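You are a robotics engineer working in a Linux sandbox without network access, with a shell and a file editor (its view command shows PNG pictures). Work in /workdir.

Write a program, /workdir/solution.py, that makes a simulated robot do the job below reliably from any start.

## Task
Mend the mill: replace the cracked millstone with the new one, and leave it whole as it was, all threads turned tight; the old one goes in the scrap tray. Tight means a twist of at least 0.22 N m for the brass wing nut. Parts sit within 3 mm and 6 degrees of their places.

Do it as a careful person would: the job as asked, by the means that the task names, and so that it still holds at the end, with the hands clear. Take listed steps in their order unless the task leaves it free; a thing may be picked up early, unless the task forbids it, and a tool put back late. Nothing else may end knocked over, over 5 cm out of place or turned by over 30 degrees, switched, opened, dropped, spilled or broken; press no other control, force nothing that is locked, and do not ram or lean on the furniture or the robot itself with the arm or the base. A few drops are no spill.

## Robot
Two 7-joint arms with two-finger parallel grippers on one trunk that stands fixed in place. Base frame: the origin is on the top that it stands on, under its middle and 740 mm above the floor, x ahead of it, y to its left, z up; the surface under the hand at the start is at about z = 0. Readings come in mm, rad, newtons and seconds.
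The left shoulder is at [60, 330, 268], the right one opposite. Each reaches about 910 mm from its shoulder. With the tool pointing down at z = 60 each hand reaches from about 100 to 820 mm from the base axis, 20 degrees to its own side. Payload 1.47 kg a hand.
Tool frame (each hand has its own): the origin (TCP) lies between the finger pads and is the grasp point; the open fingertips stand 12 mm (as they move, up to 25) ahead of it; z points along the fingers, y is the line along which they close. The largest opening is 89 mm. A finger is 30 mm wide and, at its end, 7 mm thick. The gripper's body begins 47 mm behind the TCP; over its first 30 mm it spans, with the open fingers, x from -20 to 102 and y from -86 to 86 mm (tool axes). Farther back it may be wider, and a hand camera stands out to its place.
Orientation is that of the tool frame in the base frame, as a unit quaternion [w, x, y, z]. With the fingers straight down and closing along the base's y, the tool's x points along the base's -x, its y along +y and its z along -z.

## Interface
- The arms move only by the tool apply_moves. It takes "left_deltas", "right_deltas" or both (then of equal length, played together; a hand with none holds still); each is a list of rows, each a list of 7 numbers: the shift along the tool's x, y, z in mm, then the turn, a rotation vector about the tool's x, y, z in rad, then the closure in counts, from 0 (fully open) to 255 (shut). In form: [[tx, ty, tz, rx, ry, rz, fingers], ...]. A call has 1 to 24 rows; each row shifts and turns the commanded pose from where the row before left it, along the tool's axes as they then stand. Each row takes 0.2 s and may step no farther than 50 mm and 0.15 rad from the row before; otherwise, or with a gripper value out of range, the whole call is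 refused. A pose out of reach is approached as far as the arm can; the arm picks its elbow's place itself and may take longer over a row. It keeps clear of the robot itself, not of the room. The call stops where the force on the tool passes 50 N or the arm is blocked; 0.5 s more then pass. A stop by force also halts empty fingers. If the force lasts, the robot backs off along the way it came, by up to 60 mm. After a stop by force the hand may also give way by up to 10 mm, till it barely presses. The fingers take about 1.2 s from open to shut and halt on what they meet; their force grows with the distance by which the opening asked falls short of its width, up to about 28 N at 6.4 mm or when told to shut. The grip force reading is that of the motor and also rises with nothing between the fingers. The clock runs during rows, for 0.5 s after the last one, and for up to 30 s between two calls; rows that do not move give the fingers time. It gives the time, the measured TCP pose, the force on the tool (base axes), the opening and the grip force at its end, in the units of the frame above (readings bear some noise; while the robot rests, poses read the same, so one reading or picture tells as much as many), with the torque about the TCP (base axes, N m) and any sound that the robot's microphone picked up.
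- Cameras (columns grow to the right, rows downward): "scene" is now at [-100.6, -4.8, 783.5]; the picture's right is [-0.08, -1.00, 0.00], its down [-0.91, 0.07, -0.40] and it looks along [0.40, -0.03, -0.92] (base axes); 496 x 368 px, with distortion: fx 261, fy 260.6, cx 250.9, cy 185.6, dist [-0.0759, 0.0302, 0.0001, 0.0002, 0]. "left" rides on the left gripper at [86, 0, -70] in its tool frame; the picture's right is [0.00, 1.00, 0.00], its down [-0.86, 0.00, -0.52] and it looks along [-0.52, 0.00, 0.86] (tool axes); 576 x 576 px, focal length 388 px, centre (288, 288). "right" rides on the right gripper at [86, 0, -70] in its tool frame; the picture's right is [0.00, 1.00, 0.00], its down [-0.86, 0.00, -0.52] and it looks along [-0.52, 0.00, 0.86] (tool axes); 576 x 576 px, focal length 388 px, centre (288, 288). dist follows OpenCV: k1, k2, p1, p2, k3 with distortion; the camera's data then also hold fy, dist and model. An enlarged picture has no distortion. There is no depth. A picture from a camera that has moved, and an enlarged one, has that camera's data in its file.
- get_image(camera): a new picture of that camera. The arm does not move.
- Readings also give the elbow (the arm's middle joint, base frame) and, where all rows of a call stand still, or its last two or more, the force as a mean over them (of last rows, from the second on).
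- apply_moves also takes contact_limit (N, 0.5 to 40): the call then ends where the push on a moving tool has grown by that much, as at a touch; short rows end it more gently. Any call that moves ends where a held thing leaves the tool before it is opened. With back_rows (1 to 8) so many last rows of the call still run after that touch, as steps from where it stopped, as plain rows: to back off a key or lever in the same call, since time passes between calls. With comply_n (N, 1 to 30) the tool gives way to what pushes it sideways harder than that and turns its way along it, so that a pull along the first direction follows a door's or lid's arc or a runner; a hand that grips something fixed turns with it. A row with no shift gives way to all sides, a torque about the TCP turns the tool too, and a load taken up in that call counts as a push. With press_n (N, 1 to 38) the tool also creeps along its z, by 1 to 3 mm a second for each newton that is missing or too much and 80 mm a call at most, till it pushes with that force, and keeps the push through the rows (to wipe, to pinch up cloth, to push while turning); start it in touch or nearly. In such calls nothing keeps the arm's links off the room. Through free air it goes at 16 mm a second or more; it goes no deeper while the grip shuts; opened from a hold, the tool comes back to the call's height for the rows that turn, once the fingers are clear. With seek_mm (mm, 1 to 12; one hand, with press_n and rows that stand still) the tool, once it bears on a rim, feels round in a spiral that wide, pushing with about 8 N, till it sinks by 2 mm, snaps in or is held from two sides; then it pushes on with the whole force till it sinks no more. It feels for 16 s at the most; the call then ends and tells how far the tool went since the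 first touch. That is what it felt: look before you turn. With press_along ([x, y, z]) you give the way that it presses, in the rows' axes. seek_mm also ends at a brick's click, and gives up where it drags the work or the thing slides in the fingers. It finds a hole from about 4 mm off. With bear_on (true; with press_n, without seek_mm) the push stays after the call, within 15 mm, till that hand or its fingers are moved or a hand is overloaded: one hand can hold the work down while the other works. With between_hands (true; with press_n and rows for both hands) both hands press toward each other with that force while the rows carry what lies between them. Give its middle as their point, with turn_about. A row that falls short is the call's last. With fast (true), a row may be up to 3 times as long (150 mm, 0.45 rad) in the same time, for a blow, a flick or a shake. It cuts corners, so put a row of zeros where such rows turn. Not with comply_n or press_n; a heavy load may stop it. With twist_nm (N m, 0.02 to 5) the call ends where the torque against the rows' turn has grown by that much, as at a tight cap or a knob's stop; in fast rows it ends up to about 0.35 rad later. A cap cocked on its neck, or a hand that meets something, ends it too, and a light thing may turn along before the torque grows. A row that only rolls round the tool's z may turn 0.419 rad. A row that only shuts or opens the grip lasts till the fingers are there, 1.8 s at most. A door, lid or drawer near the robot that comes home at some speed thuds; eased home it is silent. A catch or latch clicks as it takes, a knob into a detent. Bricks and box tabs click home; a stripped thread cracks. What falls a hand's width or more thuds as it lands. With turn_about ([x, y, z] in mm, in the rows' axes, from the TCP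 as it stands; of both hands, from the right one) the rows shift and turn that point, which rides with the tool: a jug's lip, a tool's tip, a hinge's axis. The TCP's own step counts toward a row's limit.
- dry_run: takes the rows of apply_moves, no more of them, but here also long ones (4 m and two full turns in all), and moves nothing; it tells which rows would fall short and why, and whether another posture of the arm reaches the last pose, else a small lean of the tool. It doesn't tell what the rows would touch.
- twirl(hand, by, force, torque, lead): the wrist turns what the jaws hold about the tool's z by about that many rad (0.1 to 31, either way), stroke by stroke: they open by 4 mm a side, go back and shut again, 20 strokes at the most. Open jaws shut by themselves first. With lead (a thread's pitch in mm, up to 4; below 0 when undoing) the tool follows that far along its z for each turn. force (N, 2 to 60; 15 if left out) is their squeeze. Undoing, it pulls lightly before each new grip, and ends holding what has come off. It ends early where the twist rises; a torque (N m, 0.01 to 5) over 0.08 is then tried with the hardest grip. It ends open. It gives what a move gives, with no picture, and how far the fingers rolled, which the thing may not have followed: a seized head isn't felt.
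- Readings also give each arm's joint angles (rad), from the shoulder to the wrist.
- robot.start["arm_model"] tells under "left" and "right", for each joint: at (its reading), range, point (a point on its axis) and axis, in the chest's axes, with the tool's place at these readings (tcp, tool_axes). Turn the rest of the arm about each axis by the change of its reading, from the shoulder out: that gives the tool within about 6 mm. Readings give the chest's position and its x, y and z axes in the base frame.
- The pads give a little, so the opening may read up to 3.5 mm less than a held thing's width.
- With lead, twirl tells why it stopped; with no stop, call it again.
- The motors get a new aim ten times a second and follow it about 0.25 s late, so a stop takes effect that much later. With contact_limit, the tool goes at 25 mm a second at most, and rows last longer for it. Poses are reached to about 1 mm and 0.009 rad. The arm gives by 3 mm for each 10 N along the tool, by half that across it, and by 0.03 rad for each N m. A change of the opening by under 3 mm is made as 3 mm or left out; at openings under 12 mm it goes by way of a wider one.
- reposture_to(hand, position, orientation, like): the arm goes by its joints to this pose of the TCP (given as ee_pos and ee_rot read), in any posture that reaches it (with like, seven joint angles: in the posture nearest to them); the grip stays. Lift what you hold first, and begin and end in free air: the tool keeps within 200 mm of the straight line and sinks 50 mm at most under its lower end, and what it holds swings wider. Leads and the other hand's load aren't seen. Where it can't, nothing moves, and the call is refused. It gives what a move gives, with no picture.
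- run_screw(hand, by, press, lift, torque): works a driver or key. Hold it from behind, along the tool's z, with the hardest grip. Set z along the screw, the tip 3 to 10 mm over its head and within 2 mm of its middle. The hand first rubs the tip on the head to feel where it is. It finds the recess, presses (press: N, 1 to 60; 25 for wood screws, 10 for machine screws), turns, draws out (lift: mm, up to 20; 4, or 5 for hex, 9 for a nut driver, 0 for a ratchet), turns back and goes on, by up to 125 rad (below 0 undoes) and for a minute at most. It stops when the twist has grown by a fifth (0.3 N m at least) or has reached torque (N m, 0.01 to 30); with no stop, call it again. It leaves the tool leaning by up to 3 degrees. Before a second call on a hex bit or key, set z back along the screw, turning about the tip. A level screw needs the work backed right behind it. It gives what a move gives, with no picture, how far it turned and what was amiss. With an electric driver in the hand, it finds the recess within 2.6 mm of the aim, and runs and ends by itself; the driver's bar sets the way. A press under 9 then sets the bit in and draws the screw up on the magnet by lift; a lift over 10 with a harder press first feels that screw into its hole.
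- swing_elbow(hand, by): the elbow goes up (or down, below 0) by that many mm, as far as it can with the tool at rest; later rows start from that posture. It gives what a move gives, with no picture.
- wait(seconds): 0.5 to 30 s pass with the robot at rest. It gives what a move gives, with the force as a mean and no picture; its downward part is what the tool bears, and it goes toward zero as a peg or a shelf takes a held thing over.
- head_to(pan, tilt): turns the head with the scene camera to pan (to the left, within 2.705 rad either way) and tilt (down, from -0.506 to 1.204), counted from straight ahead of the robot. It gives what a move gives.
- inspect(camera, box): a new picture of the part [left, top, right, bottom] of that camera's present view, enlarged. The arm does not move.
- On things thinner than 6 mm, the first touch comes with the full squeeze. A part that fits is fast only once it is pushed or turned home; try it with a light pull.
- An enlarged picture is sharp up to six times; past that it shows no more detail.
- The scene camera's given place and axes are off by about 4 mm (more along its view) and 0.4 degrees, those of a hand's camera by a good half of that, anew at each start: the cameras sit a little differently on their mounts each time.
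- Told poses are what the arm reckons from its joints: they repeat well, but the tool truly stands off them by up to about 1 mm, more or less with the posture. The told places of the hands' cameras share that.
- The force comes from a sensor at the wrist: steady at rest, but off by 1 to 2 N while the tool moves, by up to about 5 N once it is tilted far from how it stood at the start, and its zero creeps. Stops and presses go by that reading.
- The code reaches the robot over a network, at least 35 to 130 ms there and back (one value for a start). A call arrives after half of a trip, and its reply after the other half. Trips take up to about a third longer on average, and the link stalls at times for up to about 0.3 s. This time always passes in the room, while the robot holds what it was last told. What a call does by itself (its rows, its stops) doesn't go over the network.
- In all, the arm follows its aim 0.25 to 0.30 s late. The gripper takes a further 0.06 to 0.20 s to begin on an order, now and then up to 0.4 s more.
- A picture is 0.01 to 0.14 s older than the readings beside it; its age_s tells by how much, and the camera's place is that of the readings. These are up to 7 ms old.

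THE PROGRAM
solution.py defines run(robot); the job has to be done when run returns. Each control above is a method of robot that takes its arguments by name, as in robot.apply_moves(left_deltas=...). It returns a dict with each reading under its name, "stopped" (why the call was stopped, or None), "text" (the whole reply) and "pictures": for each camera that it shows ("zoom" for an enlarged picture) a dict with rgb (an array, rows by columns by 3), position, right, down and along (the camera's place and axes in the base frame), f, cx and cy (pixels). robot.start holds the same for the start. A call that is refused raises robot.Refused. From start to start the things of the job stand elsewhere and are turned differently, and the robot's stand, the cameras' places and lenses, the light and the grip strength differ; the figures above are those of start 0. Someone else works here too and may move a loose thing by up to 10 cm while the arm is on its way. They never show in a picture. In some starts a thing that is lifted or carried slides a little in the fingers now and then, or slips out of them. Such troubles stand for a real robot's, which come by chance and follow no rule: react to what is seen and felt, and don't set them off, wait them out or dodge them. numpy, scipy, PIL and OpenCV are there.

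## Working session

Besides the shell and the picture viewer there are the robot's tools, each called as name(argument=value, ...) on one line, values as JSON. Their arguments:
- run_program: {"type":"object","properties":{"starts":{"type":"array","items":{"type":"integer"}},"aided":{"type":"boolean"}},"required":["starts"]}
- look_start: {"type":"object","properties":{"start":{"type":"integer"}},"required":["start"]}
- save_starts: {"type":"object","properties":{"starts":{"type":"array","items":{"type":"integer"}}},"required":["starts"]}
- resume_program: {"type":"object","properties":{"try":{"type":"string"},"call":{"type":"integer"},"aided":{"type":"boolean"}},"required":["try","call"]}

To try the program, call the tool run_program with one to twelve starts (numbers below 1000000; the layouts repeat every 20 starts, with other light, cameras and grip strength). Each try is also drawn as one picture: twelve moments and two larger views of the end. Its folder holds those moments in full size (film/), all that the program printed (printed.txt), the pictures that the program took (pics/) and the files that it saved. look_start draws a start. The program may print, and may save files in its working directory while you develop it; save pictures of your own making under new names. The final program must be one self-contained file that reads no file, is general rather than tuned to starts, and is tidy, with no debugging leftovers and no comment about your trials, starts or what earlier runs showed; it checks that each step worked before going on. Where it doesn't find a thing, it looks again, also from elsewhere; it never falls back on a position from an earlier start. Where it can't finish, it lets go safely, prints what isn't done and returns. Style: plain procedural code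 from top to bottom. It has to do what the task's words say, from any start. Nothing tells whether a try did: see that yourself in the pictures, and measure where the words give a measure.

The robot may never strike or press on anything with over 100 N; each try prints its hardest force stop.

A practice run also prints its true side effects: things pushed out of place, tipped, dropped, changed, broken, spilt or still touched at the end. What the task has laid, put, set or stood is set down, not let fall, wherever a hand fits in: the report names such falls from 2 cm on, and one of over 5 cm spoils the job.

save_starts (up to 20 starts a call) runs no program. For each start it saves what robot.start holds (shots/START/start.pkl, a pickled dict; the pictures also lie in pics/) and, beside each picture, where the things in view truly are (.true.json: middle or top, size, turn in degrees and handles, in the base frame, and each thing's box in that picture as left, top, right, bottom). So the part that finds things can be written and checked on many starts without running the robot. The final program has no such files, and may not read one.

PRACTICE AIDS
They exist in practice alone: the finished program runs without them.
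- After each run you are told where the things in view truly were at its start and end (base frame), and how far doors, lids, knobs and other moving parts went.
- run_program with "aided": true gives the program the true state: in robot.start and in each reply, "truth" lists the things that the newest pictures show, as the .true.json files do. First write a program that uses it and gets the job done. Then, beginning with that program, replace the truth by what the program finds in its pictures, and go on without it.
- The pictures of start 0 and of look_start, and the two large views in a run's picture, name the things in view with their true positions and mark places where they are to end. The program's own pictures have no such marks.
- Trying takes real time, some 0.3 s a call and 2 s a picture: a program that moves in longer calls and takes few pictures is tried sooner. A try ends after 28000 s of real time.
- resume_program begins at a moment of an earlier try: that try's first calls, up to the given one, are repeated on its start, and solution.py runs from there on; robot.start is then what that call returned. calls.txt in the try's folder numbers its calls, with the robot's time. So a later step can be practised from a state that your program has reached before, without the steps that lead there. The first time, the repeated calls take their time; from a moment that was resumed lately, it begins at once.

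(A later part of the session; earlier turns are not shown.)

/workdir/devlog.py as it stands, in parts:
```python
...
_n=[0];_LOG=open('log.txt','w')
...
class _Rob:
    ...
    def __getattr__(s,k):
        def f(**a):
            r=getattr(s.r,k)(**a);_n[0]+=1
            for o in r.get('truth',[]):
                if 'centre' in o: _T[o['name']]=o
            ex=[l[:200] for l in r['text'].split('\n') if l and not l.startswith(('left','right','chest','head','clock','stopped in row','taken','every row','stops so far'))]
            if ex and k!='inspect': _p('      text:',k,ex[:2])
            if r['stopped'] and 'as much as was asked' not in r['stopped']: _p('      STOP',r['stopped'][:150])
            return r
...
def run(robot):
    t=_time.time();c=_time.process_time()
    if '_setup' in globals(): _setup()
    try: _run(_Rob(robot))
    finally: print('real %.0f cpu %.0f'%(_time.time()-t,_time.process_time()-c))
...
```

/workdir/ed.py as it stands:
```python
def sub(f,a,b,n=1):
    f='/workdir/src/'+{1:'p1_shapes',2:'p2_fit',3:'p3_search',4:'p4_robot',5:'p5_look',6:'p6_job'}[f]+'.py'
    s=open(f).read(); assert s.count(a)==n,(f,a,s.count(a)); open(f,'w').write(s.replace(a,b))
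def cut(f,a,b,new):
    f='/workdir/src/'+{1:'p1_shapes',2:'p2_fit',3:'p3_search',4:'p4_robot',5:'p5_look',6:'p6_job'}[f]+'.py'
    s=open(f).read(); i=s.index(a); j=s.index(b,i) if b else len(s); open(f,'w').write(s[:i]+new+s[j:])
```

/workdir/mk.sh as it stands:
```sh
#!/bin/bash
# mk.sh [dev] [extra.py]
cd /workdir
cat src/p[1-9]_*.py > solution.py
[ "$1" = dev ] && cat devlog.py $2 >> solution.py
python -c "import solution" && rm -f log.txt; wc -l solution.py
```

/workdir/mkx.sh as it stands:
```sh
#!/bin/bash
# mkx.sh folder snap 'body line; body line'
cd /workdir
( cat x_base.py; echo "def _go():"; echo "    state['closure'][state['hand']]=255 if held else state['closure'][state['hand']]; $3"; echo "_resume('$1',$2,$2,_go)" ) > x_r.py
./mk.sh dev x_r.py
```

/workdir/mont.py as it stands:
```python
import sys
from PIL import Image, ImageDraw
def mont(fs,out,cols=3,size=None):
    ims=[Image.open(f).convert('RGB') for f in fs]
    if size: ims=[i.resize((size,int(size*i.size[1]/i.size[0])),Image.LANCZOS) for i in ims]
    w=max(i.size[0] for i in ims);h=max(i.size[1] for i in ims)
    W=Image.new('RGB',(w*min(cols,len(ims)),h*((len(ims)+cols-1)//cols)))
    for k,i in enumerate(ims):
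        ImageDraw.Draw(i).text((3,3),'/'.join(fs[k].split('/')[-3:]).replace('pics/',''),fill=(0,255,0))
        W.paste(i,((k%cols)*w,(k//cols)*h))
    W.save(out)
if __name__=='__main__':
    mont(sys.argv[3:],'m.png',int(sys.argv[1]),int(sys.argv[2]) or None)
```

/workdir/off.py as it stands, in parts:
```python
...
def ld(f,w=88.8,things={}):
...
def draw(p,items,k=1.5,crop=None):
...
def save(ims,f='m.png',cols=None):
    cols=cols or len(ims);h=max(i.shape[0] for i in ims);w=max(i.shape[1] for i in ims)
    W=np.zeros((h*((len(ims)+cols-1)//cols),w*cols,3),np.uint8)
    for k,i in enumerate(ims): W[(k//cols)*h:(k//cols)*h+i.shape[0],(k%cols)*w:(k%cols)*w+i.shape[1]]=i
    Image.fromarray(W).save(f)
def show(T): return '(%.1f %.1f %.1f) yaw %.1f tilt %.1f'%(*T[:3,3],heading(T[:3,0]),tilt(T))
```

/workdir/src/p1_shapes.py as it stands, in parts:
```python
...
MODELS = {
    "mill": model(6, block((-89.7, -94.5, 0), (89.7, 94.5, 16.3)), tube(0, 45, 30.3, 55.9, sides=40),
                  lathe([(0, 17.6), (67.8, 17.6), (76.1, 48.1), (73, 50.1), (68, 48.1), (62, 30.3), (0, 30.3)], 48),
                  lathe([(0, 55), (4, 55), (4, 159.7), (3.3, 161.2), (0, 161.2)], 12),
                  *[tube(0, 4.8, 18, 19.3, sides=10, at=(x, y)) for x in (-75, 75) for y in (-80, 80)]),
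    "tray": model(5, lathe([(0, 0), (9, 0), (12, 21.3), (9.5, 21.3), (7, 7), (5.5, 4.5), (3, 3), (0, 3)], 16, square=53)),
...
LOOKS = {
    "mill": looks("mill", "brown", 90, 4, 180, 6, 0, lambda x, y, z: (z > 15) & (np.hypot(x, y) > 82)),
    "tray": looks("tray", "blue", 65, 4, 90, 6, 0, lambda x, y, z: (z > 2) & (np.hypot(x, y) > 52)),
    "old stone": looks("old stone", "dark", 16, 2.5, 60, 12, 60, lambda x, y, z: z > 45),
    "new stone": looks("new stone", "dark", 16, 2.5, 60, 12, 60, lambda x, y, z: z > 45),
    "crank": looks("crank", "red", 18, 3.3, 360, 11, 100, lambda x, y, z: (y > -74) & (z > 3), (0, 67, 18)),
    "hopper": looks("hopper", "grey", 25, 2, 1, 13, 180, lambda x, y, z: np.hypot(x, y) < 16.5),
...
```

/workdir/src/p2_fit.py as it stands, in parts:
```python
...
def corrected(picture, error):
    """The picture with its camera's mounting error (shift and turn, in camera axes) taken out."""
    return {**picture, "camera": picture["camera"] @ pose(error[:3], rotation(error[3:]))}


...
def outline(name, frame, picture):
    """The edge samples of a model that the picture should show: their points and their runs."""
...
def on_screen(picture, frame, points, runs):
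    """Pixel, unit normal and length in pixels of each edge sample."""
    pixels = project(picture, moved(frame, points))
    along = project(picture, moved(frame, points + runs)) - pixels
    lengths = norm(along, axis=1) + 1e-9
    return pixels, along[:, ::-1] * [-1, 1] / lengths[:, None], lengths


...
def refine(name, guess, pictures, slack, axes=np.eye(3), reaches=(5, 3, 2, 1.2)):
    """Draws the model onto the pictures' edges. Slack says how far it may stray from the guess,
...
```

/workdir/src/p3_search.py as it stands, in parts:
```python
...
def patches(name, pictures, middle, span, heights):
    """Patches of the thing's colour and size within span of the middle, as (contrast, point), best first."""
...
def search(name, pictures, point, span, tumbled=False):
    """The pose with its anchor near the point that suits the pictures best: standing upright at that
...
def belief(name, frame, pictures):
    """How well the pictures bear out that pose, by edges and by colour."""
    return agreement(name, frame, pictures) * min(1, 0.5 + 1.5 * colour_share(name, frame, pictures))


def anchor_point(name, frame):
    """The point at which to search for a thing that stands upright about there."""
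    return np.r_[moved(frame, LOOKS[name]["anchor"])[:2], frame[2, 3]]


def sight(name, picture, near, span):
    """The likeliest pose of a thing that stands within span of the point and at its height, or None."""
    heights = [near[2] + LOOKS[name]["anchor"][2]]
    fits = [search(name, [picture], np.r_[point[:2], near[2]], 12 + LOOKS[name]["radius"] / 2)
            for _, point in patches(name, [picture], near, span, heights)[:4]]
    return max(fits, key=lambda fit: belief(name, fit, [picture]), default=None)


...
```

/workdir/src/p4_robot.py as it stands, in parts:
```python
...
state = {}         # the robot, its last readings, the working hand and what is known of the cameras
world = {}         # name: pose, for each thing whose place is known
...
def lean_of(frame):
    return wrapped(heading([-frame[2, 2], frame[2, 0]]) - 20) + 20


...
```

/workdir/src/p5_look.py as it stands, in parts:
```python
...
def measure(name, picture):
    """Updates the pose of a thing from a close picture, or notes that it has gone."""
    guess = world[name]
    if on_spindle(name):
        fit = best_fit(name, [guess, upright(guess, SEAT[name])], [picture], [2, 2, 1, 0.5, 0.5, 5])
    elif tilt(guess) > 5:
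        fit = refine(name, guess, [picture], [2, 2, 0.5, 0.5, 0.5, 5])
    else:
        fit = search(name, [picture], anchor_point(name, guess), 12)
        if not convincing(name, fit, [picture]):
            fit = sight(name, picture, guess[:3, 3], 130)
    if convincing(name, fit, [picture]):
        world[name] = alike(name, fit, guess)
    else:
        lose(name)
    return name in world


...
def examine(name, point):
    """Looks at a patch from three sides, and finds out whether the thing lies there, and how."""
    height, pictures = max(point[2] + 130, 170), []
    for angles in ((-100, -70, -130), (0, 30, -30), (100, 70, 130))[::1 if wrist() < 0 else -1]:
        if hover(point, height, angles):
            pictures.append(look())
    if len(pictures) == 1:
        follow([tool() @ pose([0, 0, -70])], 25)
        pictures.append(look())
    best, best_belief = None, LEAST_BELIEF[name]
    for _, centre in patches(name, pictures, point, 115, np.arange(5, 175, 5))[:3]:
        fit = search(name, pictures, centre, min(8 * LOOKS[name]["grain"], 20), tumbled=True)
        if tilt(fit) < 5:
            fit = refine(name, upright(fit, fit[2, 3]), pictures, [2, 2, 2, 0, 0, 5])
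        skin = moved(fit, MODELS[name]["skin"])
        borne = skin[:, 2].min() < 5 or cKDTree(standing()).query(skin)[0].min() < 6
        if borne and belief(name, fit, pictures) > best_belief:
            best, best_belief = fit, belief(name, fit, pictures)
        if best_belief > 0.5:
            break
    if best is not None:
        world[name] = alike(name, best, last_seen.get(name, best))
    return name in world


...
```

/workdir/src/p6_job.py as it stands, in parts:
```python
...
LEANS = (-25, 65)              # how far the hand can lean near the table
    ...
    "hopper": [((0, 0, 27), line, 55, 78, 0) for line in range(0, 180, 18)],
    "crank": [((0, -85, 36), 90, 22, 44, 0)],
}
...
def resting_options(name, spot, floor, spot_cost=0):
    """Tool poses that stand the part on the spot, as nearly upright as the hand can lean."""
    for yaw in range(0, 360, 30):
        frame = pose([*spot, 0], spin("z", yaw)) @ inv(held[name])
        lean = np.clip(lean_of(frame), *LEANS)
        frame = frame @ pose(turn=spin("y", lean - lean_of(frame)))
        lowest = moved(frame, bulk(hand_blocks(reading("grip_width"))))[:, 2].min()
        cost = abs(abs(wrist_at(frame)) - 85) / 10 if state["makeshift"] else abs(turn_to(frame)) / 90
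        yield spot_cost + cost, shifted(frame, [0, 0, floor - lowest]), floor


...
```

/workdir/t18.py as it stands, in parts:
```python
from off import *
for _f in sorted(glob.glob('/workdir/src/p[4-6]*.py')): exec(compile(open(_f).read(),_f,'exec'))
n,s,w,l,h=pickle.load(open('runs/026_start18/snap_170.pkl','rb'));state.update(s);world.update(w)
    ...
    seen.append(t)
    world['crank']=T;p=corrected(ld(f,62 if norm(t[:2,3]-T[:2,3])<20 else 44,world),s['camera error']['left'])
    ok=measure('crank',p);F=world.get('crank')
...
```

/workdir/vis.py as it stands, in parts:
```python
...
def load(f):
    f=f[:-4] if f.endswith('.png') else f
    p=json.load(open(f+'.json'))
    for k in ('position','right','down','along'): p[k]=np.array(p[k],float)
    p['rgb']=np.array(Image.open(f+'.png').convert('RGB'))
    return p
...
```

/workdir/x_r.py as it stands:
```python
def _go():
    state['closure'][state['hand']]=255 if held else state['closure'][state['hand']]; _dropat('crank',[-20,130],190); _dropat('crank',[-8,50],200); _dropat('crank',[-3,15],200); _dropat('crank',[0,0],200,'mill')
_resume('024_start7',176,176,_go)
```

View /workdir/runs/028_start7/film.png

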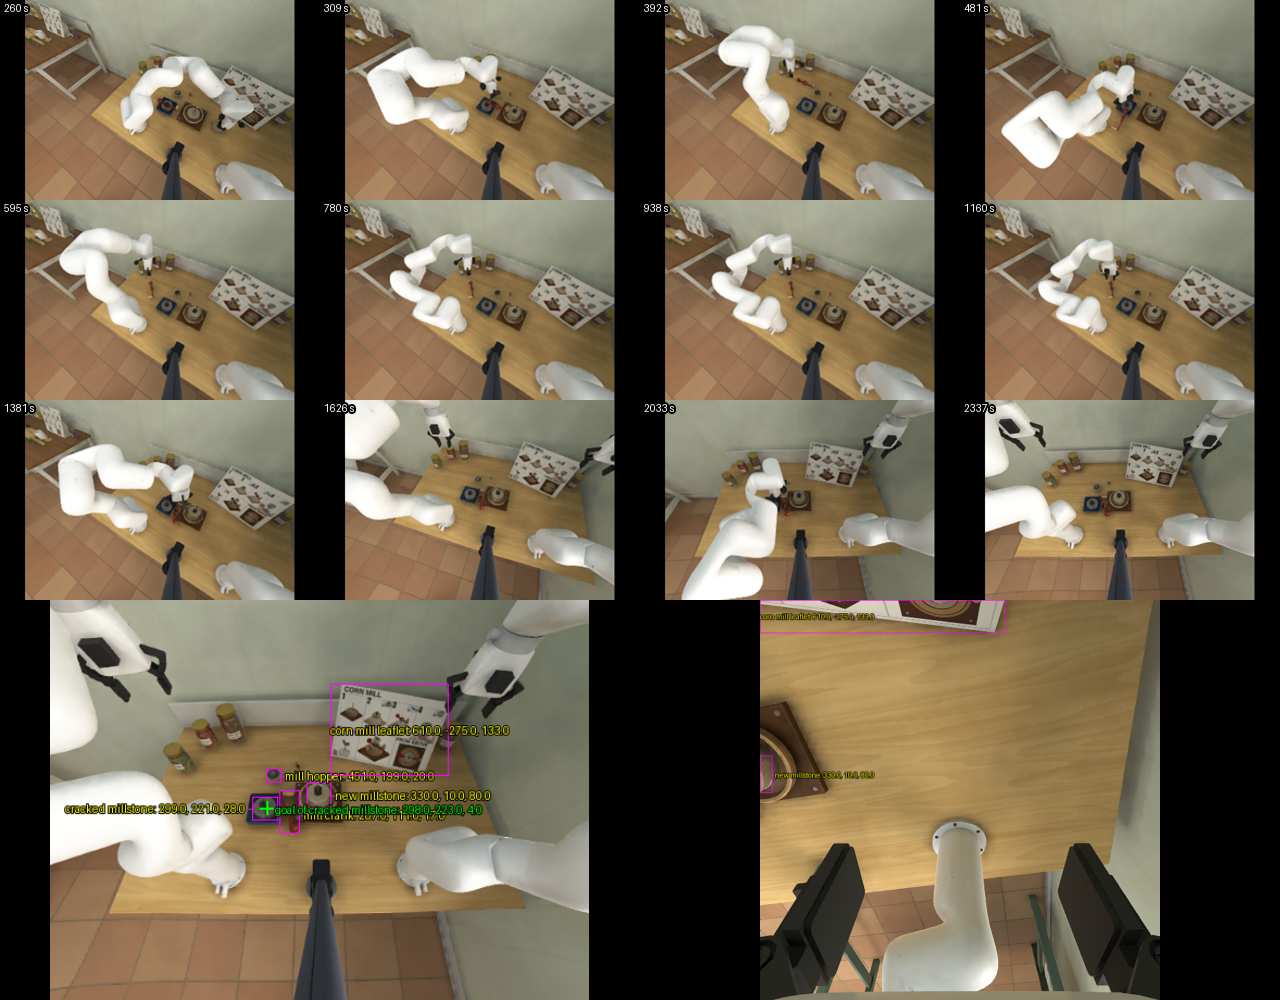

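```bash
cd /workdir; python - <<'E'
from ed import *
sub(1,'"red", 18, 3.3, 360, 11, 100,','"red", 18, 3.3, 360, 11, 180,')
E
cat > t20.py <<'E'
from off import *
for _f in sorted(glob.glob('/workdir/src/p[4-6]*.py')): exec(compile(open(_f).read(),_f,'exec'))
n,s,w,l,h=pickle.load(open('runs/028_start7/snap_178.pkl' if glob.glob('runs/028_start7/snap_178.pkl') else sorted(glob.glob('runs/028_start7/snap*'))[0],'rb'));state.update(s);world.update(w);world.pop('crank')
ims=[]
for ids,pt in (((371,374,377),[432,464,18]),((663,666,669),[289,135,18]),((677,680,683),[343,158,18]),((309,312,315),[244,211,18]),((226,230,233),[317,231,18])):
    P=[corrected(ld('runs/028_start7/pics/%03d_left'%i,66,world),s['camera error']['left']) for i in ids]
    fits=[]
    for c,ce in patches('crank',P,np.array(pt,float),115,np.arange(5,175,5))[:2]:
        t=time.time();f=search('crank',P,ce,20,True);print(ids,'%.2f'%c,ce,show(f),'%.2f'%belief('crank',f,P),'%.0f'%(time.time()-t),flush=True);fits.append((belief('crank',f,P),f))
        if fits[-1][0]>.5: break
    f=max(fits,key=lambda x:x[0])[1]
    if len(ims)<9: ims+=[draw(p,{'crank':f},0.8) for p in P]
save(ims,cols=3)
E
timeout 560 python t20.py
```

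```text
(371, 374, 377) 0.52 [429.5 461.5  15. ] (384.4 414.1 26.7) yaw 121.7 tilt 111.6 0.61 23
(663, 666, 669) 0.48 [214.5 101.   20. ] (272.3 132.8 29.3) yaw -76.6 tilt 116.6 0.60 22
(677, 680, 683) 0.38 [282.  128.5  35. ] (213.1 112.5 27.2) yaw 98.3 tilt 115.3 0.31 22
(677, 680, 683) 0.24 [345.  155.5  25. ] (272.0 132.7 29.5) yaw 104.4 tilt 116.6 0.40 22
(309, 312, 315) 0.49 [246.  199.5  40. ] (178.2 182.4 27.4) yaw -161.8 tilt 88.1 0.51 21
(226, 230, 233) 0.53 [310. 206.  65.] (306.6 138.4 65.0) yaw -3.3 tilt 9.8 0.69 21
```

View /workdir/m.png

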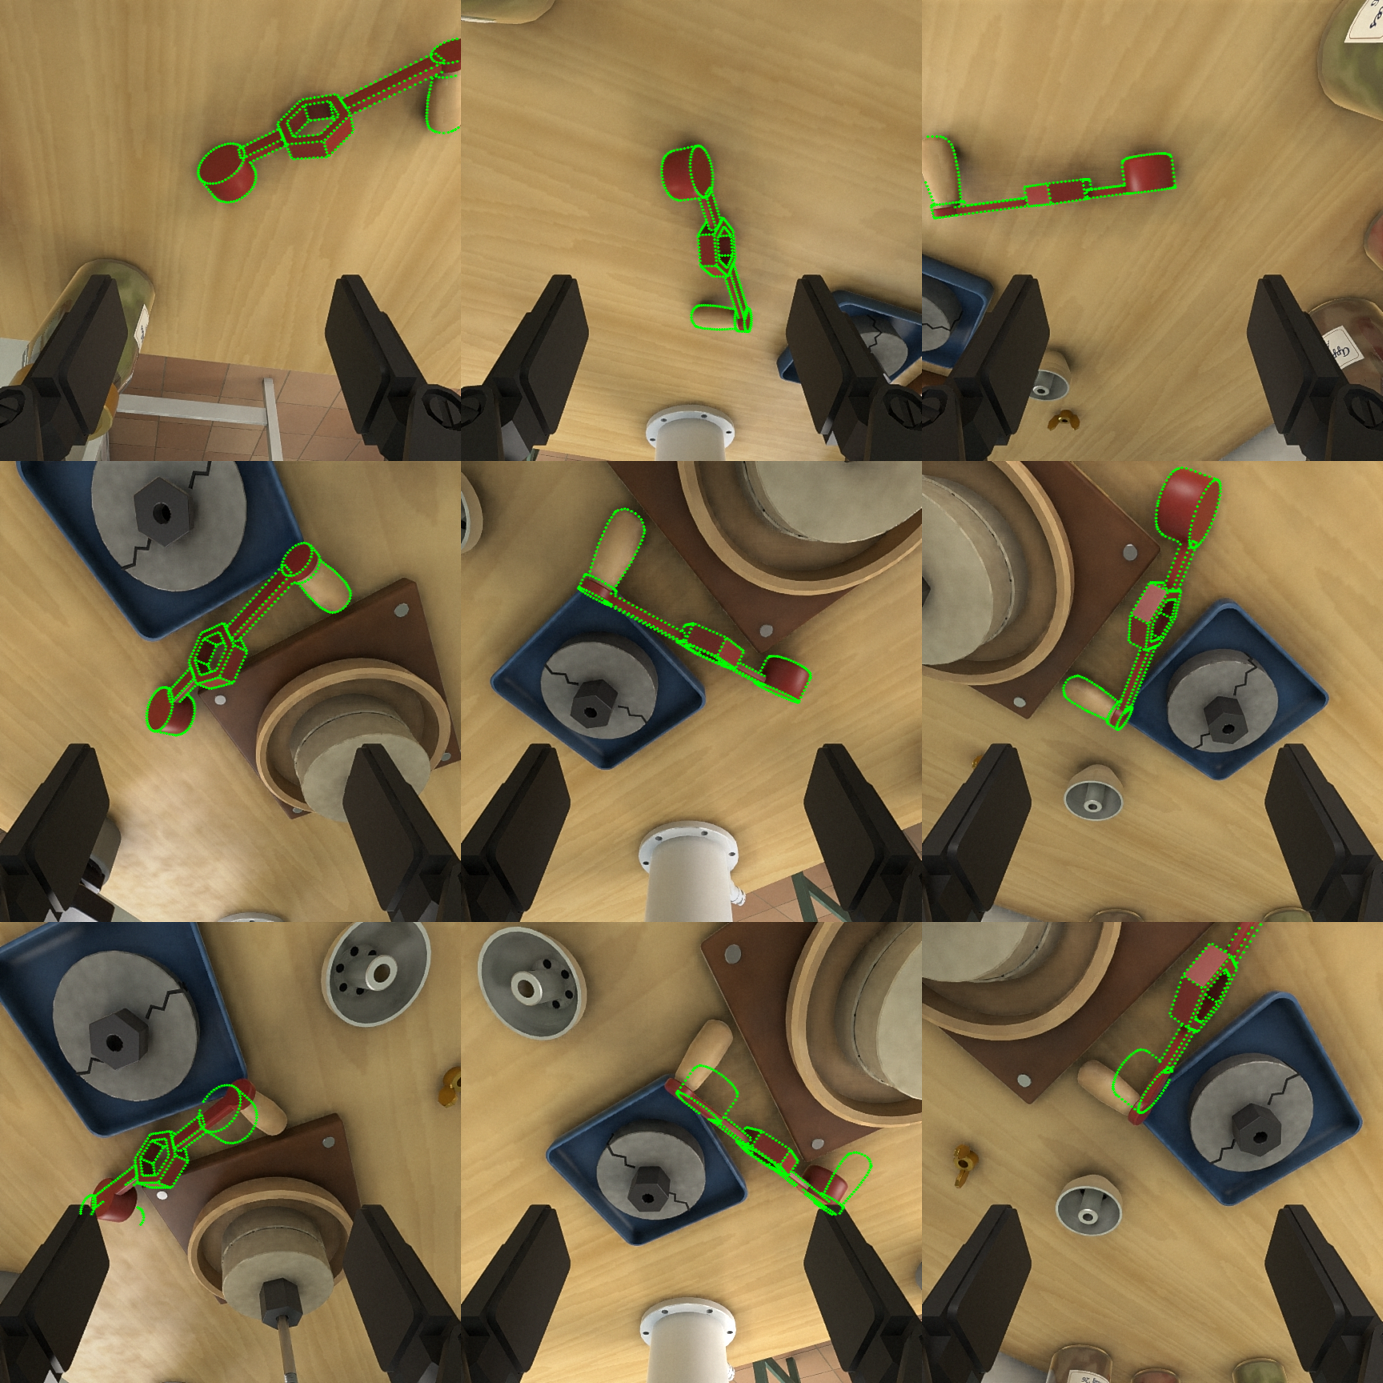

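```bash
cd /workdir; python - <<'E'
from ed import *
sub(3,'''def anchor_point(name, frame):''','''def evidence(name, frame, picture):
    """The length of outline that bears out the pose, beyond what chance would give."""
    _, _, lengths = on_screen(picture, frame, *outline(name, frame, picture))
    return (belief(name, frame, [picture]) - 0.2) * lengths.sum()


def anchor_point(name, frame):''')
sub(5,'''        fit = search(name, [picture], anchor_point(name, guess), 12)
        if not''','''        fits = refine(name, guess, [picture], [3, 3, 0, 0, 0, 5]), search(name, [picture], anchor_point(name, guess), 12)
        fit = max(fits, key=lambda fit: evidence(name, fit, picture))
        if not''')
sub(3,'''    return max(fits, key=lambda fit: belief(name, fit, [picture]), default=None)''','''    return max(fits, key=lambda fit: evidence(name, fit, picture), default=None)''')
sub(5,'''    for _, centre in patches(name, pictures, point, 115, np.arange(5, 175, 5))[:3]:''','''    span = 100 + norm(MODELS[name]["skin"] - LOOKS[name]["anchor"], axis=1).max() / 2
    for _, centre in patches(name, pictures, point, span, np.arange(5, 175, 5))[:3]:''')
sub(6,'''    "crank": [((0, -85, 36), 90, 22, 44, 0)],''','''    "crank": [((0, -85, 36), 90, 22, 44, 0), ((0, 67, 23), 90, 37, 56, 0.5)],''')
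s=open('devlog.py').read()
s=s.replace("""            r=getattr(s.r,k)(**a);_n[0]+=1
""","""            if _time.time()-_T0>_LIMIT[0]: raise RuntimeError('watchdog')
            r=getattr(s.r,k)(**a);_n[0]+=1
""").replace("_n=[0];","_T0=_time.time();_LIMIT=[3000];_n=[0];")
s=s.replace("""        t=_time.time()
        try: go()
        except Stuck as e""","""        t=_time.time();globals()['_T0']=t;_LIMIT[0]=1300
        try: go()
        except (Stuck,RuntimeError) as e""").replace("""    t=_time.time();c=_time.process_time()
""","""    t=_time.time();c=_time.process_time();globals()['_T0']=t
""")
open('devlog.py','w').write(s)
E
cat >> t18.py <<'E'
n,s,w,l,h=pickle.load(open('runs/028_start7/snap_210.pkl','rb'));state.update(s);world.clear();world.update(w);T=w['crank']
for i in (255,258,263,269,280,293):
    world['crank']=T;p=corrected(ld('runs/028_start7/pics/%d_left'%i,62,world),s['camera error']['left']);ok=measure('crank',p);print(i,ok,show(world['crank']) if ok else '')
E
python t18.py; sed -i 's/np.array(pt,float),115/np.array(pt,float),180/; s/for ids,pt in (.*):$/for ids,pt in (((677,680,683),[343,158,18]),):/' t20.py; python t20.py
```

```text
171_left.png (251.5 167.7 105.8) yaw -60.1 tilt 179.7 | False  a 0.10 k 0.17
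176_left.png (251.6 168.5 136.3) yaw -60.1 tilt 179.5 | True (251.0 169.1 28.0) yaw 0.1 tilt 0.0 a 0.52 k 0.66
207_left.png (248.4 84.4 144.7) yaw -0.4 tilt 179.9 | True (250.5 169.5 28.0) yaw -0.0 tilt 0.0 a 0.41 k 0.53
236_left.png (252.4 76.8 146.4) yaw 179.4 tilt 180.0 | True (251.0 169.2 28.0) yaw 0.2 tilt 0.0 a 0.46 k 0.52
298_left.png (253.2 78.9 147.4) yaw 0.5 tilt 156.1 | True (251.4 169.6 28.0) yaw 0.0 tilt 0.0 a 0.36 k 0.65
304_left.png (256.8 244.4 167.5) yaw -124.2 tilt 179.3 | True (250.8 168.5 28.0) yaw 0.1 tilt 0.0 a 0.56 k 0.57
308_left.png (257.1 243.1 168.4) yaw -23.4 tilt 180.0 | True (250.8 168.6 28.0) yaw 0.2 tilt 0.0 a 0.49 k 0.51
311_left.png (257.5 241.8 168.6) yaw 76.4 tilt 179.7 | True (250.9 168.4 28.0) yaw 0.2 tilt 0.0 a 0.52 k 0.54
318_left.png (251.3 168.3 52.1) yaw -59.8 tilt 180.0 | True (250.3 168.9 28.0) yaw 0.3 tilt 0.0 a 0.54 k 0.39
378_left.png (252.4 167.6 133.3) yaw -120.0 tilt 179.5 | True (251.0 169.2 28.0) yaw 0.2 tilt 0.0 a 0.46 k 0.59
381_left.png (252.4 168.5 52.6) yaw -120.0 tilt 179.7 | True (250.9 169.1 28.0) yaw 0.1 tilt 0.0 a 0.58 k 0.41
485_left.png (250.9 166.9 133.4) yaw 59.8 tilt 179.2 | True (251.0 169.0 28.0) yaw 0.1 tilt 0.0 a 0.58 k 0.57
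488_left.png (251.5 167.3 53.3) yaw 59.9 tilt 179.3 | True (250.4 169.1 28.0) yaw 0.4 tilt 0.0 a 0.48 k 0.61
255 True (509.6 359.7 0.0) yaw -0.1 tilt 0.0
258 True (509.5 359.3 0.0) yaw -0.0 tilt 0.0
263 True (509.9 359.3 0.0) yaw 0.4 tilt 0.0
269 True (509.4 359.6 0.0) yaw -0.0 tilt 0.0
280 True (509.3 359.5 0.0) yaw -0.0 tilt 0.0
293 True (509.1 359.5 0.0) yaw -0.1 tilt 0.0
(677, 680, 683) 0.37 [280.  126.5  30. ] (212.4 110.5 32.0) yaw 119.1 tilt 113.8 0.30 22
(677, 680, 683) 0.26 [199.   99.5   5. ] (272.0 132.8 29.8) yaw -76.0 tilt 116.7 0.62 24
```

```bash
cd /workdir; ./mkx.sh 024_start7 176 "_dropat('crank',[-3,15],200); _dropat('crank',[-8,50],200); _dropat('crank',[0,0],200,'mill')"
```

```text
1543 solution.py
```

resume_program(try="024_start7", call=176, aided=true)

```text
start 7: the program ran to its end; ended at 668 s after 139 calls; force stops 0; side effects: none; picture: runs/029_start7/film.png
truly, at the start (base frame, mm): new millstone middle [345.0, -196.0, 24.0], turned 8.0 degrees; mill crank middle [330.0, 5.0, 109.0], turned -90.0 degrees; mill hopper middle [330.0, 10.0, 124.0], turned -90.0 degrees; brass wing nut middle [330.0, 10.0, 155.0], turned -90.0 degrees; cracked millstone middle [330.0, 10.0, 80.0], turned -90.0 degrees; scrap tray top [300.0, 220.0, 4.0], turned -90.0 degrees; scrap tray middle [300.0, 220.0, 11.0], turned -90.0 degrees; corn mill leaflet middle [610.0, -275.0, 133.0], turned -105.0 degrees; canning jar middle [700.0, 410.0, 84.0], turned -76.0 degrees
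truly, at the end (base frame, mm): new millstone middle [330.0, 10.0, 80.0], turned 30.0 degrees; mill crank middle [219.0, 22.0, 22.0], turned -123.0 degrees; mill hopper middle [451.0, 199.0, 20.0], turned -90.0 degrees; cracked millstone middle [299.0, 220.0, 28.0], turned -90.0 degrees; scrap tray top [300.0, 220.0, 4.0], turned -90.0 degrees; canning jar middle [520.0, 610.0, 63.0], turned -104.0 degrees
Trying again: neither hand can get at the crank.
Trying again: neither hand can get at the crank.
Trying again: neither hand can get at the crank.
Trying again: neither hand can get at the crank.
Trying again: neither hand can get at the crank.
Trying again: neither hand can get at the crank.
STUCK the same step keeps going wrong
real 552
```

```bash
cd /workdir; cat > sl.sh <<'E'
#!/bin/bash
# short log
grep -v "   at \|text:\|feel\|tumble\|!! take\|roll \|   mill \|   load" /workdir/runs/$1/log.txt | sed -E 's/ F \[.*//' | cut -c1-160
E
chmod +x sl.sh; ./sl.sh 029_start7 | head -100
```

```text
  298 #179 DROPPED crank [-3, 15] 200
  300 #181 RECOVER
  315 #193 EXAMINE crank [257.5  90.3  18. ] True (222.6 28.3 50.1) yaw 146.8 tilt 174.1 err [-0.8 -0.7 -0.2] true yaw -33 tilt 175
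  315 #193    best NONE
  315 #193    best NONE
  362 #207 CAL right [-0.6  1.  -4. ] [-0.1  0.   0.3] (331.3 10.8 0.0) yaw -0.3 tilt 0.0 ['0.71', '0.68', '0.62', '0.73']
  362 #207    best NONE
  362 #207    best NONE
  367 #209 RECOVER
  386 #222 EXAMINE crank [257.1  89.8  18. ] True (224.1 30.0 50.8) yaw 146.6 tilt 174.0 err [0.6 1.1 0.5] true yaw -33 tilt 175
  419 #225    unwound? tool (379.8 408.9 420.5) yaw -165.6 wr 2 w 87.6
  419 #225    best NONE
  419 #225    best NONE
  426 #229    unwound? tool (339.8 -329.8 419.9) yaw -180.0 wr 8 w 88.8
  426 #229    best NONE
  426 #229    best NONE
  430 #231    unwound? tool (340.1 -330.2 480.0) yaw -180.0 wr 8 w 88.8
  430 #231 RECOVER
  447 #243 EXAMINE crank [258.6  87.   18. ] True (224.1 29.9 50.9) yaw 146.7 tilt 174.4 err [0.7 1.1 0.5] true yaw -33 tilt 175
  480 #246    unwound? tool (379.8 408.9 420.4) yaw -166.6 wr 1 w 87.6
  480 #246    best NONE
  480 #246    best NONE
  487 #250    unwound? tool (340.3 -329.8 420.1) yaw -180.0 wr 8 w 88.8
  487 #250    best NONE
  487 #250    best NONE
  491 #252    unwound? tool (339.7 -330.3 480.5) yaw -180.0 wr 8 w 88.8
  491 #252 RECOVER
  508 #264 EXAMINE crank [258.6  86.9  18. ] True (224.2 30.1 50.9) yaw 146.6 tilt 173.9 err [0.5 1.2 0.6] true yaw -33 tilt 175
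  540 #267    unwound? tool (379.7 410.0 419.4) yaw -166.0 wr 1 w 87.6
  540 #267    best NONE
  540 #267    best NONE
  548 #271    unwound? tool (339.7 -330.0 420.1) yaw -180.1 wr 8 w 88.8
  548 #271    best NONE
  548 #271    best NONE
  552 #273    unwound? tool (340.0 -330.3 479.8) yaw -180.2 wr 7 w 88.8
  552 #273 RECOVER
  568 #285 EXAMINE crank [258.7  87.1  18. ] True (224.2 30.0 50.8) yaw 146.6 tilt 174.0 err [0.6 1.1 0.6] true yaw -33 tilt 175
  598 #288    unwound? tool (380.2 409.5 420.4) yaw -166.0 wr 2 w 87.6
  598 #288    best NONE
  598 #288    best NONE
  605 #292    unwound? tool (339.9 -330.2 420.4) yaw -180.0 wr 8 w 88.8
  605 #292    best NONE
  605 #292    best NONE
  609 #294    unwound? tool (339.4 -330.3 480.1) yaw -180.1 wr 8 w 88.8
  609 #294 RECOVER
  625 #306 EXAMINE crank [258.7  87.   18. ] True (224.1 30.1 50.8) yaw 146.6 tilt 173.9 err [0.4 1.2 0.6] true yaw -33 tilt 175
  656 #309    unwound? tool (380.2 409.5 420.4) yaw -166.0 wr 2 w 87.6
  656 #309    best NONE
  656 #309    best NONE
  664 #313    unwound? tool (340.1 -330.0 419.7) yaw -180.0 wr 8 w 88.8
  664 #313    best NONE
  664 #313    best NONE
  668 #315    unwound? tool (340.3 -330.2 480.0) yaw -180.0 wr 8 w 88.8
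  668 #315 RECOVER
```

```bash
cd /workdir; ls runs/029_start7/pics/*.png | head -5; python mont.py 3 460 $(ls runs/029_start7/pics/*_left.png | sed -n '2,4p')
```

```text
runs/029_start7/pics/223_left.png
runs/029_start7/pics/227_left.png
runs/029_start7/pics/230_left.png
runs/029_start7/pics/233_left.png
runs/029_start7/pics/239_right.png
```

View /workdir/m.png

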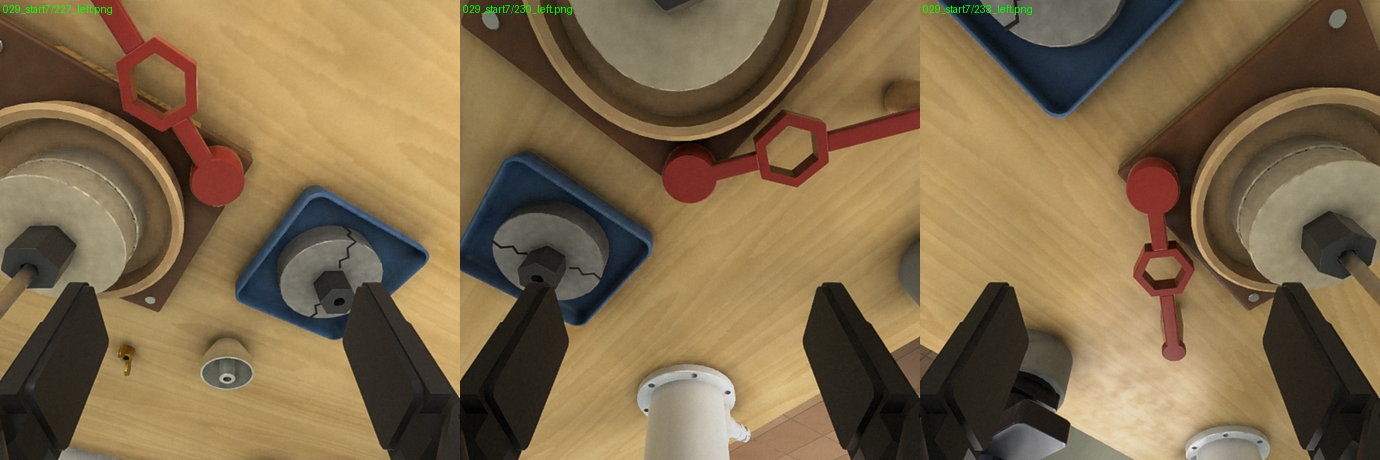

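```bash
cd /workdir; python - <<'E'
from ed import *
sub(6,'''    "crank": [((0, -85, 36), 90, 22, 44, 0), ((0, 67, 23), 90, 37, 56, 0.5)],''','''    "crank": [((0, -85, 36), 90, 22, 44, 0), ((0, 67, 23), 90, 37, 56, 0.5),
              ((0, 0, 7), 30, 42, 62, 0), ((0, 0, 7), 150, 42, 62, 0)],''')
sub(6,'''    """Tool poses that stand the part on the spot, as nearly upright as the hand can lean."""''','''    """Tool poses that stand the part on the spot, as nearly upright as the hand can lean. A crank that
    cannot be stood up from this grip is laid down level."""''')
sub(6,'''        lean = np.clip(lean_of(frame), *LEANS)
        frame = frame''','''        lean = np.clip(lean_of(frame), *LEANS)
        if name == "crank" and abs(lean - lean_of(frame)) > 55:
            lean = 0
        frame = frame''')
E
ls runs/029_start7/snap*; ./mkx.sh 024_start7 176 "_dropat('crank',[-3,15],200); _dropat('crank',[-8,50],200); _dropat('crank',[0,0],200,'mill')"
```

```text
runs/029_start7/snap_178.pkl
1547 solution.py
```

resume_program(try="024_start7", call=176, aided=true)

```text
start 7: the program ran to its end; ended at 752 s after 185 calls; force stops 0; side effects: none; picture: runs/030_start7/film.png
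truly, at the start (base frame, mm): new millstone middle [345.0, -196.0, 24.0], turned 8.0 degrees; mill crank middle [330.0, 5.0, 109.0], turned -90.0 degrees; mill hopper middle [330.0, 10.0, 124.0], turned -90.0 degrees; brass wing nut middle [330.0, 10.0, 155.0], turned -90.0 degrees; cracked millstone middle [330.0, 10.0, 80.0], turned -90.0 degrees; scrap tray top [300.0, 220.0, 4.0], turned -90.0 degrees; scrap tray middle [300.0, 220.0, 11.0], turned -90.0 degrees; corn mill leaflet middle [610.0, -275.0, 133.0], turned -105.0 degrees; canning jar middle [700.0, 410.0, 84.0], turned -76.0 degrees
truly, at the end (base frame, mm): new millstone middle [330.0, 10.0, 80.0], turned 30.0 degrees; mill crank middle [443.0, 404.0, 14.0], turned -26.0 degrees; mill hopper middle [451.0, 199.0, 20.0], turned -90.0 degrees; cracked millstone middle [299.0, 220.0, 28.0], turned -90.0 degrees; scrap tray top [300.0, 220.0, 4.0], turned -90.0 degrees; canning jar middle [520.0, 610.0, 63.0], turned -104.0 degrees; canning jar middle [660.0, 530.0, 63.0], turned -90.0 degrees; canning jar middle [700.0, 410.0, 84.0], turned -76.0 degrees; scrap tray middle [300.0, 220.0, 11.0], turned -90.0 degrees; corn mill leaflet middle [610.0, -275.0, 133.0], turned -105.0 degrees
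Trying again: the crank had fallen and had to be stood up first.
Trying again: the crank had fallen and had to be stood up first.
Trying again: the crank had fallen and had to be stood up first.
Trying again: the crank slipped out of the fingers.
Trying again: the crank slipped out of the fingers.
Trying again: the crank had fallen and had to be stood up first.
STUCK the same step keeps going wrong
real 766
```

```bash
cd /workdir; ./sl.sh 030_start7 | head -100
```

```text
  298 #179 DROPPED crank [-3, 15] 200
  300 #181 RECOVER
  316 #193 EXAMINE crank [257.5  90.3  18. ] True (222.6 28.3 50.0) yaw 146.8 tilt 174.2 err [-0.7 -0.7 -0.3] true yaw -33 tilt 175
  316 #193    best NONE
  316 #194    best [221.5  28.6  63.3] yaw 27 wrist_at -91 lean -24 tilt 156 (42, 62)
  354 #197    conv crank 1 (222.9 28.8 49.4) yaw 147.1 tilt 174.8 a 0.58 k 0.85 True err [-0.2  0.1 -0.9] true yaw -33 tilt 175
  358 #200    conv crank 1 (222.1 28.0 50.6) yaw 147.0 tilt 175.4 a 0.60 k 0.66 True err [-1.3 -0.3  0.1] true yaw -33 tilt 175
  360 #202    closed crank tool (221.5 27.6 64.5) yaw 27.0 wr -50 w 42.0
  361 #203 TAKEN crank left
  361 #204    best [389.6 421.8  69.6] yaw -240 wrist_at -76 lean -0 tilt 180 
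  372 #207    conv crank 1 (390.0 418.7 98.3) yaw -123.9 tilt 149.5 a 0.63 k 0.65 True err [-0.3 -1.6 -0.4] true yaw 64 tilt 150
  378 #212    conv crank 1 (389.4 414.8 0.0) yaw -114.4 tilt 0.0 a 0.20 k 0.49 False err [-19.4  15.   15. ] true yaw 62 tilt 168
  378 #212    conv crank 1 (386.7 415.6 0.0) yaw 65.5 tilt 0.0 a 0.28 k 0.56 False err [-12.5  11.4  15. ] true yaw 62 tilt 168
  378 #212 LETGO crank
  383 #214 RECOVER
  396 #226 EXAMINE crank [339.4 434.7  18. ] True (395.0 407.9 38.7) yaw -117.6 tilt 168.4 err [-0.4 -0.5 -2.7] true yaw 63 tilt 169
  396 #226    best NONE
  396 #227    best [394.4 408.8  47.4] yaw -178 wrist_at -11 lean -24 tilt 155 (42, 62)
  431 #229    conv crank 1 (393.6 407.3 38.8) yaw -117.2 tilt 168.7 a 0.61 k 0.79 True err [-1.8 -0.7 -2.6] true yaw 63 tilt 169
  435 #232    conv crank 1 (394.9 407.2 40.5) yaw -117.7 tilt 168.7 a 0.70 k 0.67 True err [-0.3 -0.6 -0.9] true yaw 63 tilt 169
  438 #234    closed crank tool (394.6 408.1 49.9) yaw -178.3 wr -8 w 42.0
  439 #235 TAKEN crank left
  439 #236    best [389.9 418.7  70.1] yaw -90 wrist_at 75 lean -0 tilt 180 
  446 #238    conv crank 1 (389.2 421.0 106.2) yaw -24.6 tilt 145.3 a 0.70 k 0.82 True err [-0.8 -0.7 -0.1] true yaw 146 tilt 146
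  453 #243    conv crank 1 (388.5 429.0 0.0) yaw -34.9 tilt 0.0 a 0.22 k 0.54 False err [ -7.5 -20.3  15. ] true yaw 147 tilt 169
  453 #243    conv crank 1 (388.2 429.2 0.0) yaw 144.6 tilt 0.0 a 0.25 k 0.31 False err [ -1.7 -11.5  15. ] true yaw 147 tilt 169
  453 #243 LETGO crank
  457 #245 RECOVER
  475 #258 EXAMINE crank [352.  383.6  18. ] True (387.3 434.1 40.3) yaw -33.6 tilt 168.4 err [-0.1 -0.4 -1. ] true yaw 146 tilt 169
  475 #258    best NONE
  475 #259    best [386.5 433.7  49.2] yaw -94 wrist_at 68 lean -24 tilt 156 (42, 62)
  508 #261    conv crank 1 (387.4 434.0 39.4) yaw -33.5 tilt 168.7 a 0.65 k 0.48 True err [ 0.1 -0.7 -2. ] true yaw 146 tilt 169
  513 #264    conv crank 1 (386.9 434.5 40.6) yaw -34.3 tilt 168.9 a 0.68 k 0.71 True err [-0.3 -0.4 -0.9] true yaw 146 tilt 169
  516 #266    closed crank tool (386.0 434.2 49.7) yaw -94.7 wr 29 w 42.0
  517 #267 TAKEN crank left
  517 #268    best [389.5 441.1  69.9] yaw -240 wrist_at -79 lean 0 tilt 180 
  527 #271    conv crank 1 (391.6 435.0 107.2) yaw -175.0 tilt 145.4 a 0.68 k 0.69 True err [-0.2 -0.6 -0.1] true yaw -4 tilt 146
  534 #276    conv crank 1 (399.9 434.1 0.0) yaw -177.6 tilt 0.0 a 0.19 k 0.49 False err [-2.3 24.4 15. ] true yaw -3 tilt 169
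  534 #276    conv crank 1 (394.2 434.1 0.0) yaw -5.2 tilt 0.0 a 0.27 k 0.61 False err [-8.3 13.8 15. ] true yaw -3 tilt 169
  534 #276 LETGO crank
  538 #278 RECOVER
  550 #290 EXAMINE crank [403.3 489.   18. ] True (401.9 425.6 40.8) yaw 176.7 tilt 167.9 err [-1.  -0.6 -0.5] true yaw -3 tilt 169
  550 #290    best NONE
  550 #291    best [402.6 426.5  49.6] yaw -244 wrist_at -80 lean -24 tilt 155 (42, 62)
  588 #294    conv crank 1 (403.9 425.5 39.8) yaw 177.6 tilt 168.5 a 0.64 k 0.80 True err [-0.4 -0.4 -1.5] true yaw -2 tilt 168
  593 #297    conv crank 1 (404.0 424.7 40.8) yaw 177.0 tilt 168.7 a 0.64 k 0.78 True err [-0.2 -1.1 -0.6] true yaw -2 tilt 168
  596 #299    closed crank tool (405.2 424.6 49.1) yaw -243.2 wr -44 w 42.0
  597 #300 TAKEN crank left
  597 #301    best [410.  418.1  69.8] yaw -90 wrist_at 76 lean 0 tilt 180 
  597 #302       STOP stopped in row 17 (left hand): the held thing left the tool; the commanded pose is now the measured one
  604 #302    !! follow Mishap the crank slipped out of the fingers tool (408.5 420.3 111.8) yaw -132.6 wr 23 w 19.2
  607 #304 RECOVER
  624 #316 EXAMINE crank [361.5 427.5  18. ] True (427.3 424.0 40.2) yaw -92.1 tilt 168.5 err [-0.8 -0.9 -1.2] true yaw 88 tilt 168
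  624 #316    best NONE
  624 #317    best [426.5 424.4  49. ] yaw -153 wrist_at 13 lean -24 tilt 156 (42, 62)
  658 #319    conv crank 1 (427.0 423.9 39.0) yaw -92.1 tilt 168.3 a 0.65 k 0.70 True err [-1.  -0.7 -2.4] true yaw 88 tilt 168
  662 #322    conv crank 1 (427.8 424.2 40.6) yaw -92.0 tilt 168.4 a 0.65 k 0.68 True err [-0.2 -0.  -0.7] true yaw 88 tilt 168
  666 #324    closed crank tool (427.2 424.1 49.5) yaw -152.3 wr 10 w 42.0
  667 #325 TAKEN crank left
  667 #326    best [430.3 418.9  69.6] yaw -90 wrist_at 76 lean 0 tilt 180 
  667 #327       STOP stopped in row 6 (left hand): the held thing left the tool; the commanded pose is now the measured one
  672 #327    !! follow Mishap the crank slipped out of the fingers tool (428.6 423.5 145.9) yaw -135.5 wr 20 w 17.2
  675 #329 RECOVER
  691 #341 EXAMINE crank [363.7 423.3  18. ] True (428.3 416.9 41.2) yaw -94.5 tilt 169.0 err [-1.1 -1.6 -0.3] true yaw 85 tilt 169
  691 #341    best NONE
  691 #342    best [427.5 416.7  50. ] yaw -214 wrist_at -47 lean -24 tilt 156 (42, 62)
  728 #345    conv crank 1 (428.0 416.6 39.4) yaw -94.9 tilt 168.7 a 0.68 k 0.77 True err [-1.1 -1.3 -2. ] true yaw 85 tilt 169
  731 #348    conv crank 1 (428.8 415.9 40.7) yaw -94.8 tilt 168.8 a 0.69 k 0.73 True err [-0.5 -2.3 -0.7] true yaw 85 tilt 169
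  734 #350    closed crank tool (428.2 414.9 49.9) yaw -214.6 wr -9 w 42.0
  736 #351 TAKEN crank left
  736 #352    best [428.9 421.3  69.6] yaw -240 wrist_at -74 lean 0 tilt 180 
  741 #354    conv crank 1 (430.5 417.7 105.9) yaw -123.8 tilt 146.3 a 0.69 k 0.72 True err [-1.1 -2.1 -0.7] true yaw 66 tilt 147
  748 #359    conv crank 1 (429.2 418.6 0.0) yaw -112.3 tilt 0.0 a 0.23 k 0.48 False err [-18.7  16.6  15. ] true yaw 64 tilt 168
  748 #359    conv crank 1 (428.8 418.8 0.0) yaw 67.4 tilt 0.0 a 0.33 k 0.64 False err [-9.3 12.7 15. ] true yaw 64 tilt 168
  748 #359 LETGO crank
  752 #361 RECOVER
```

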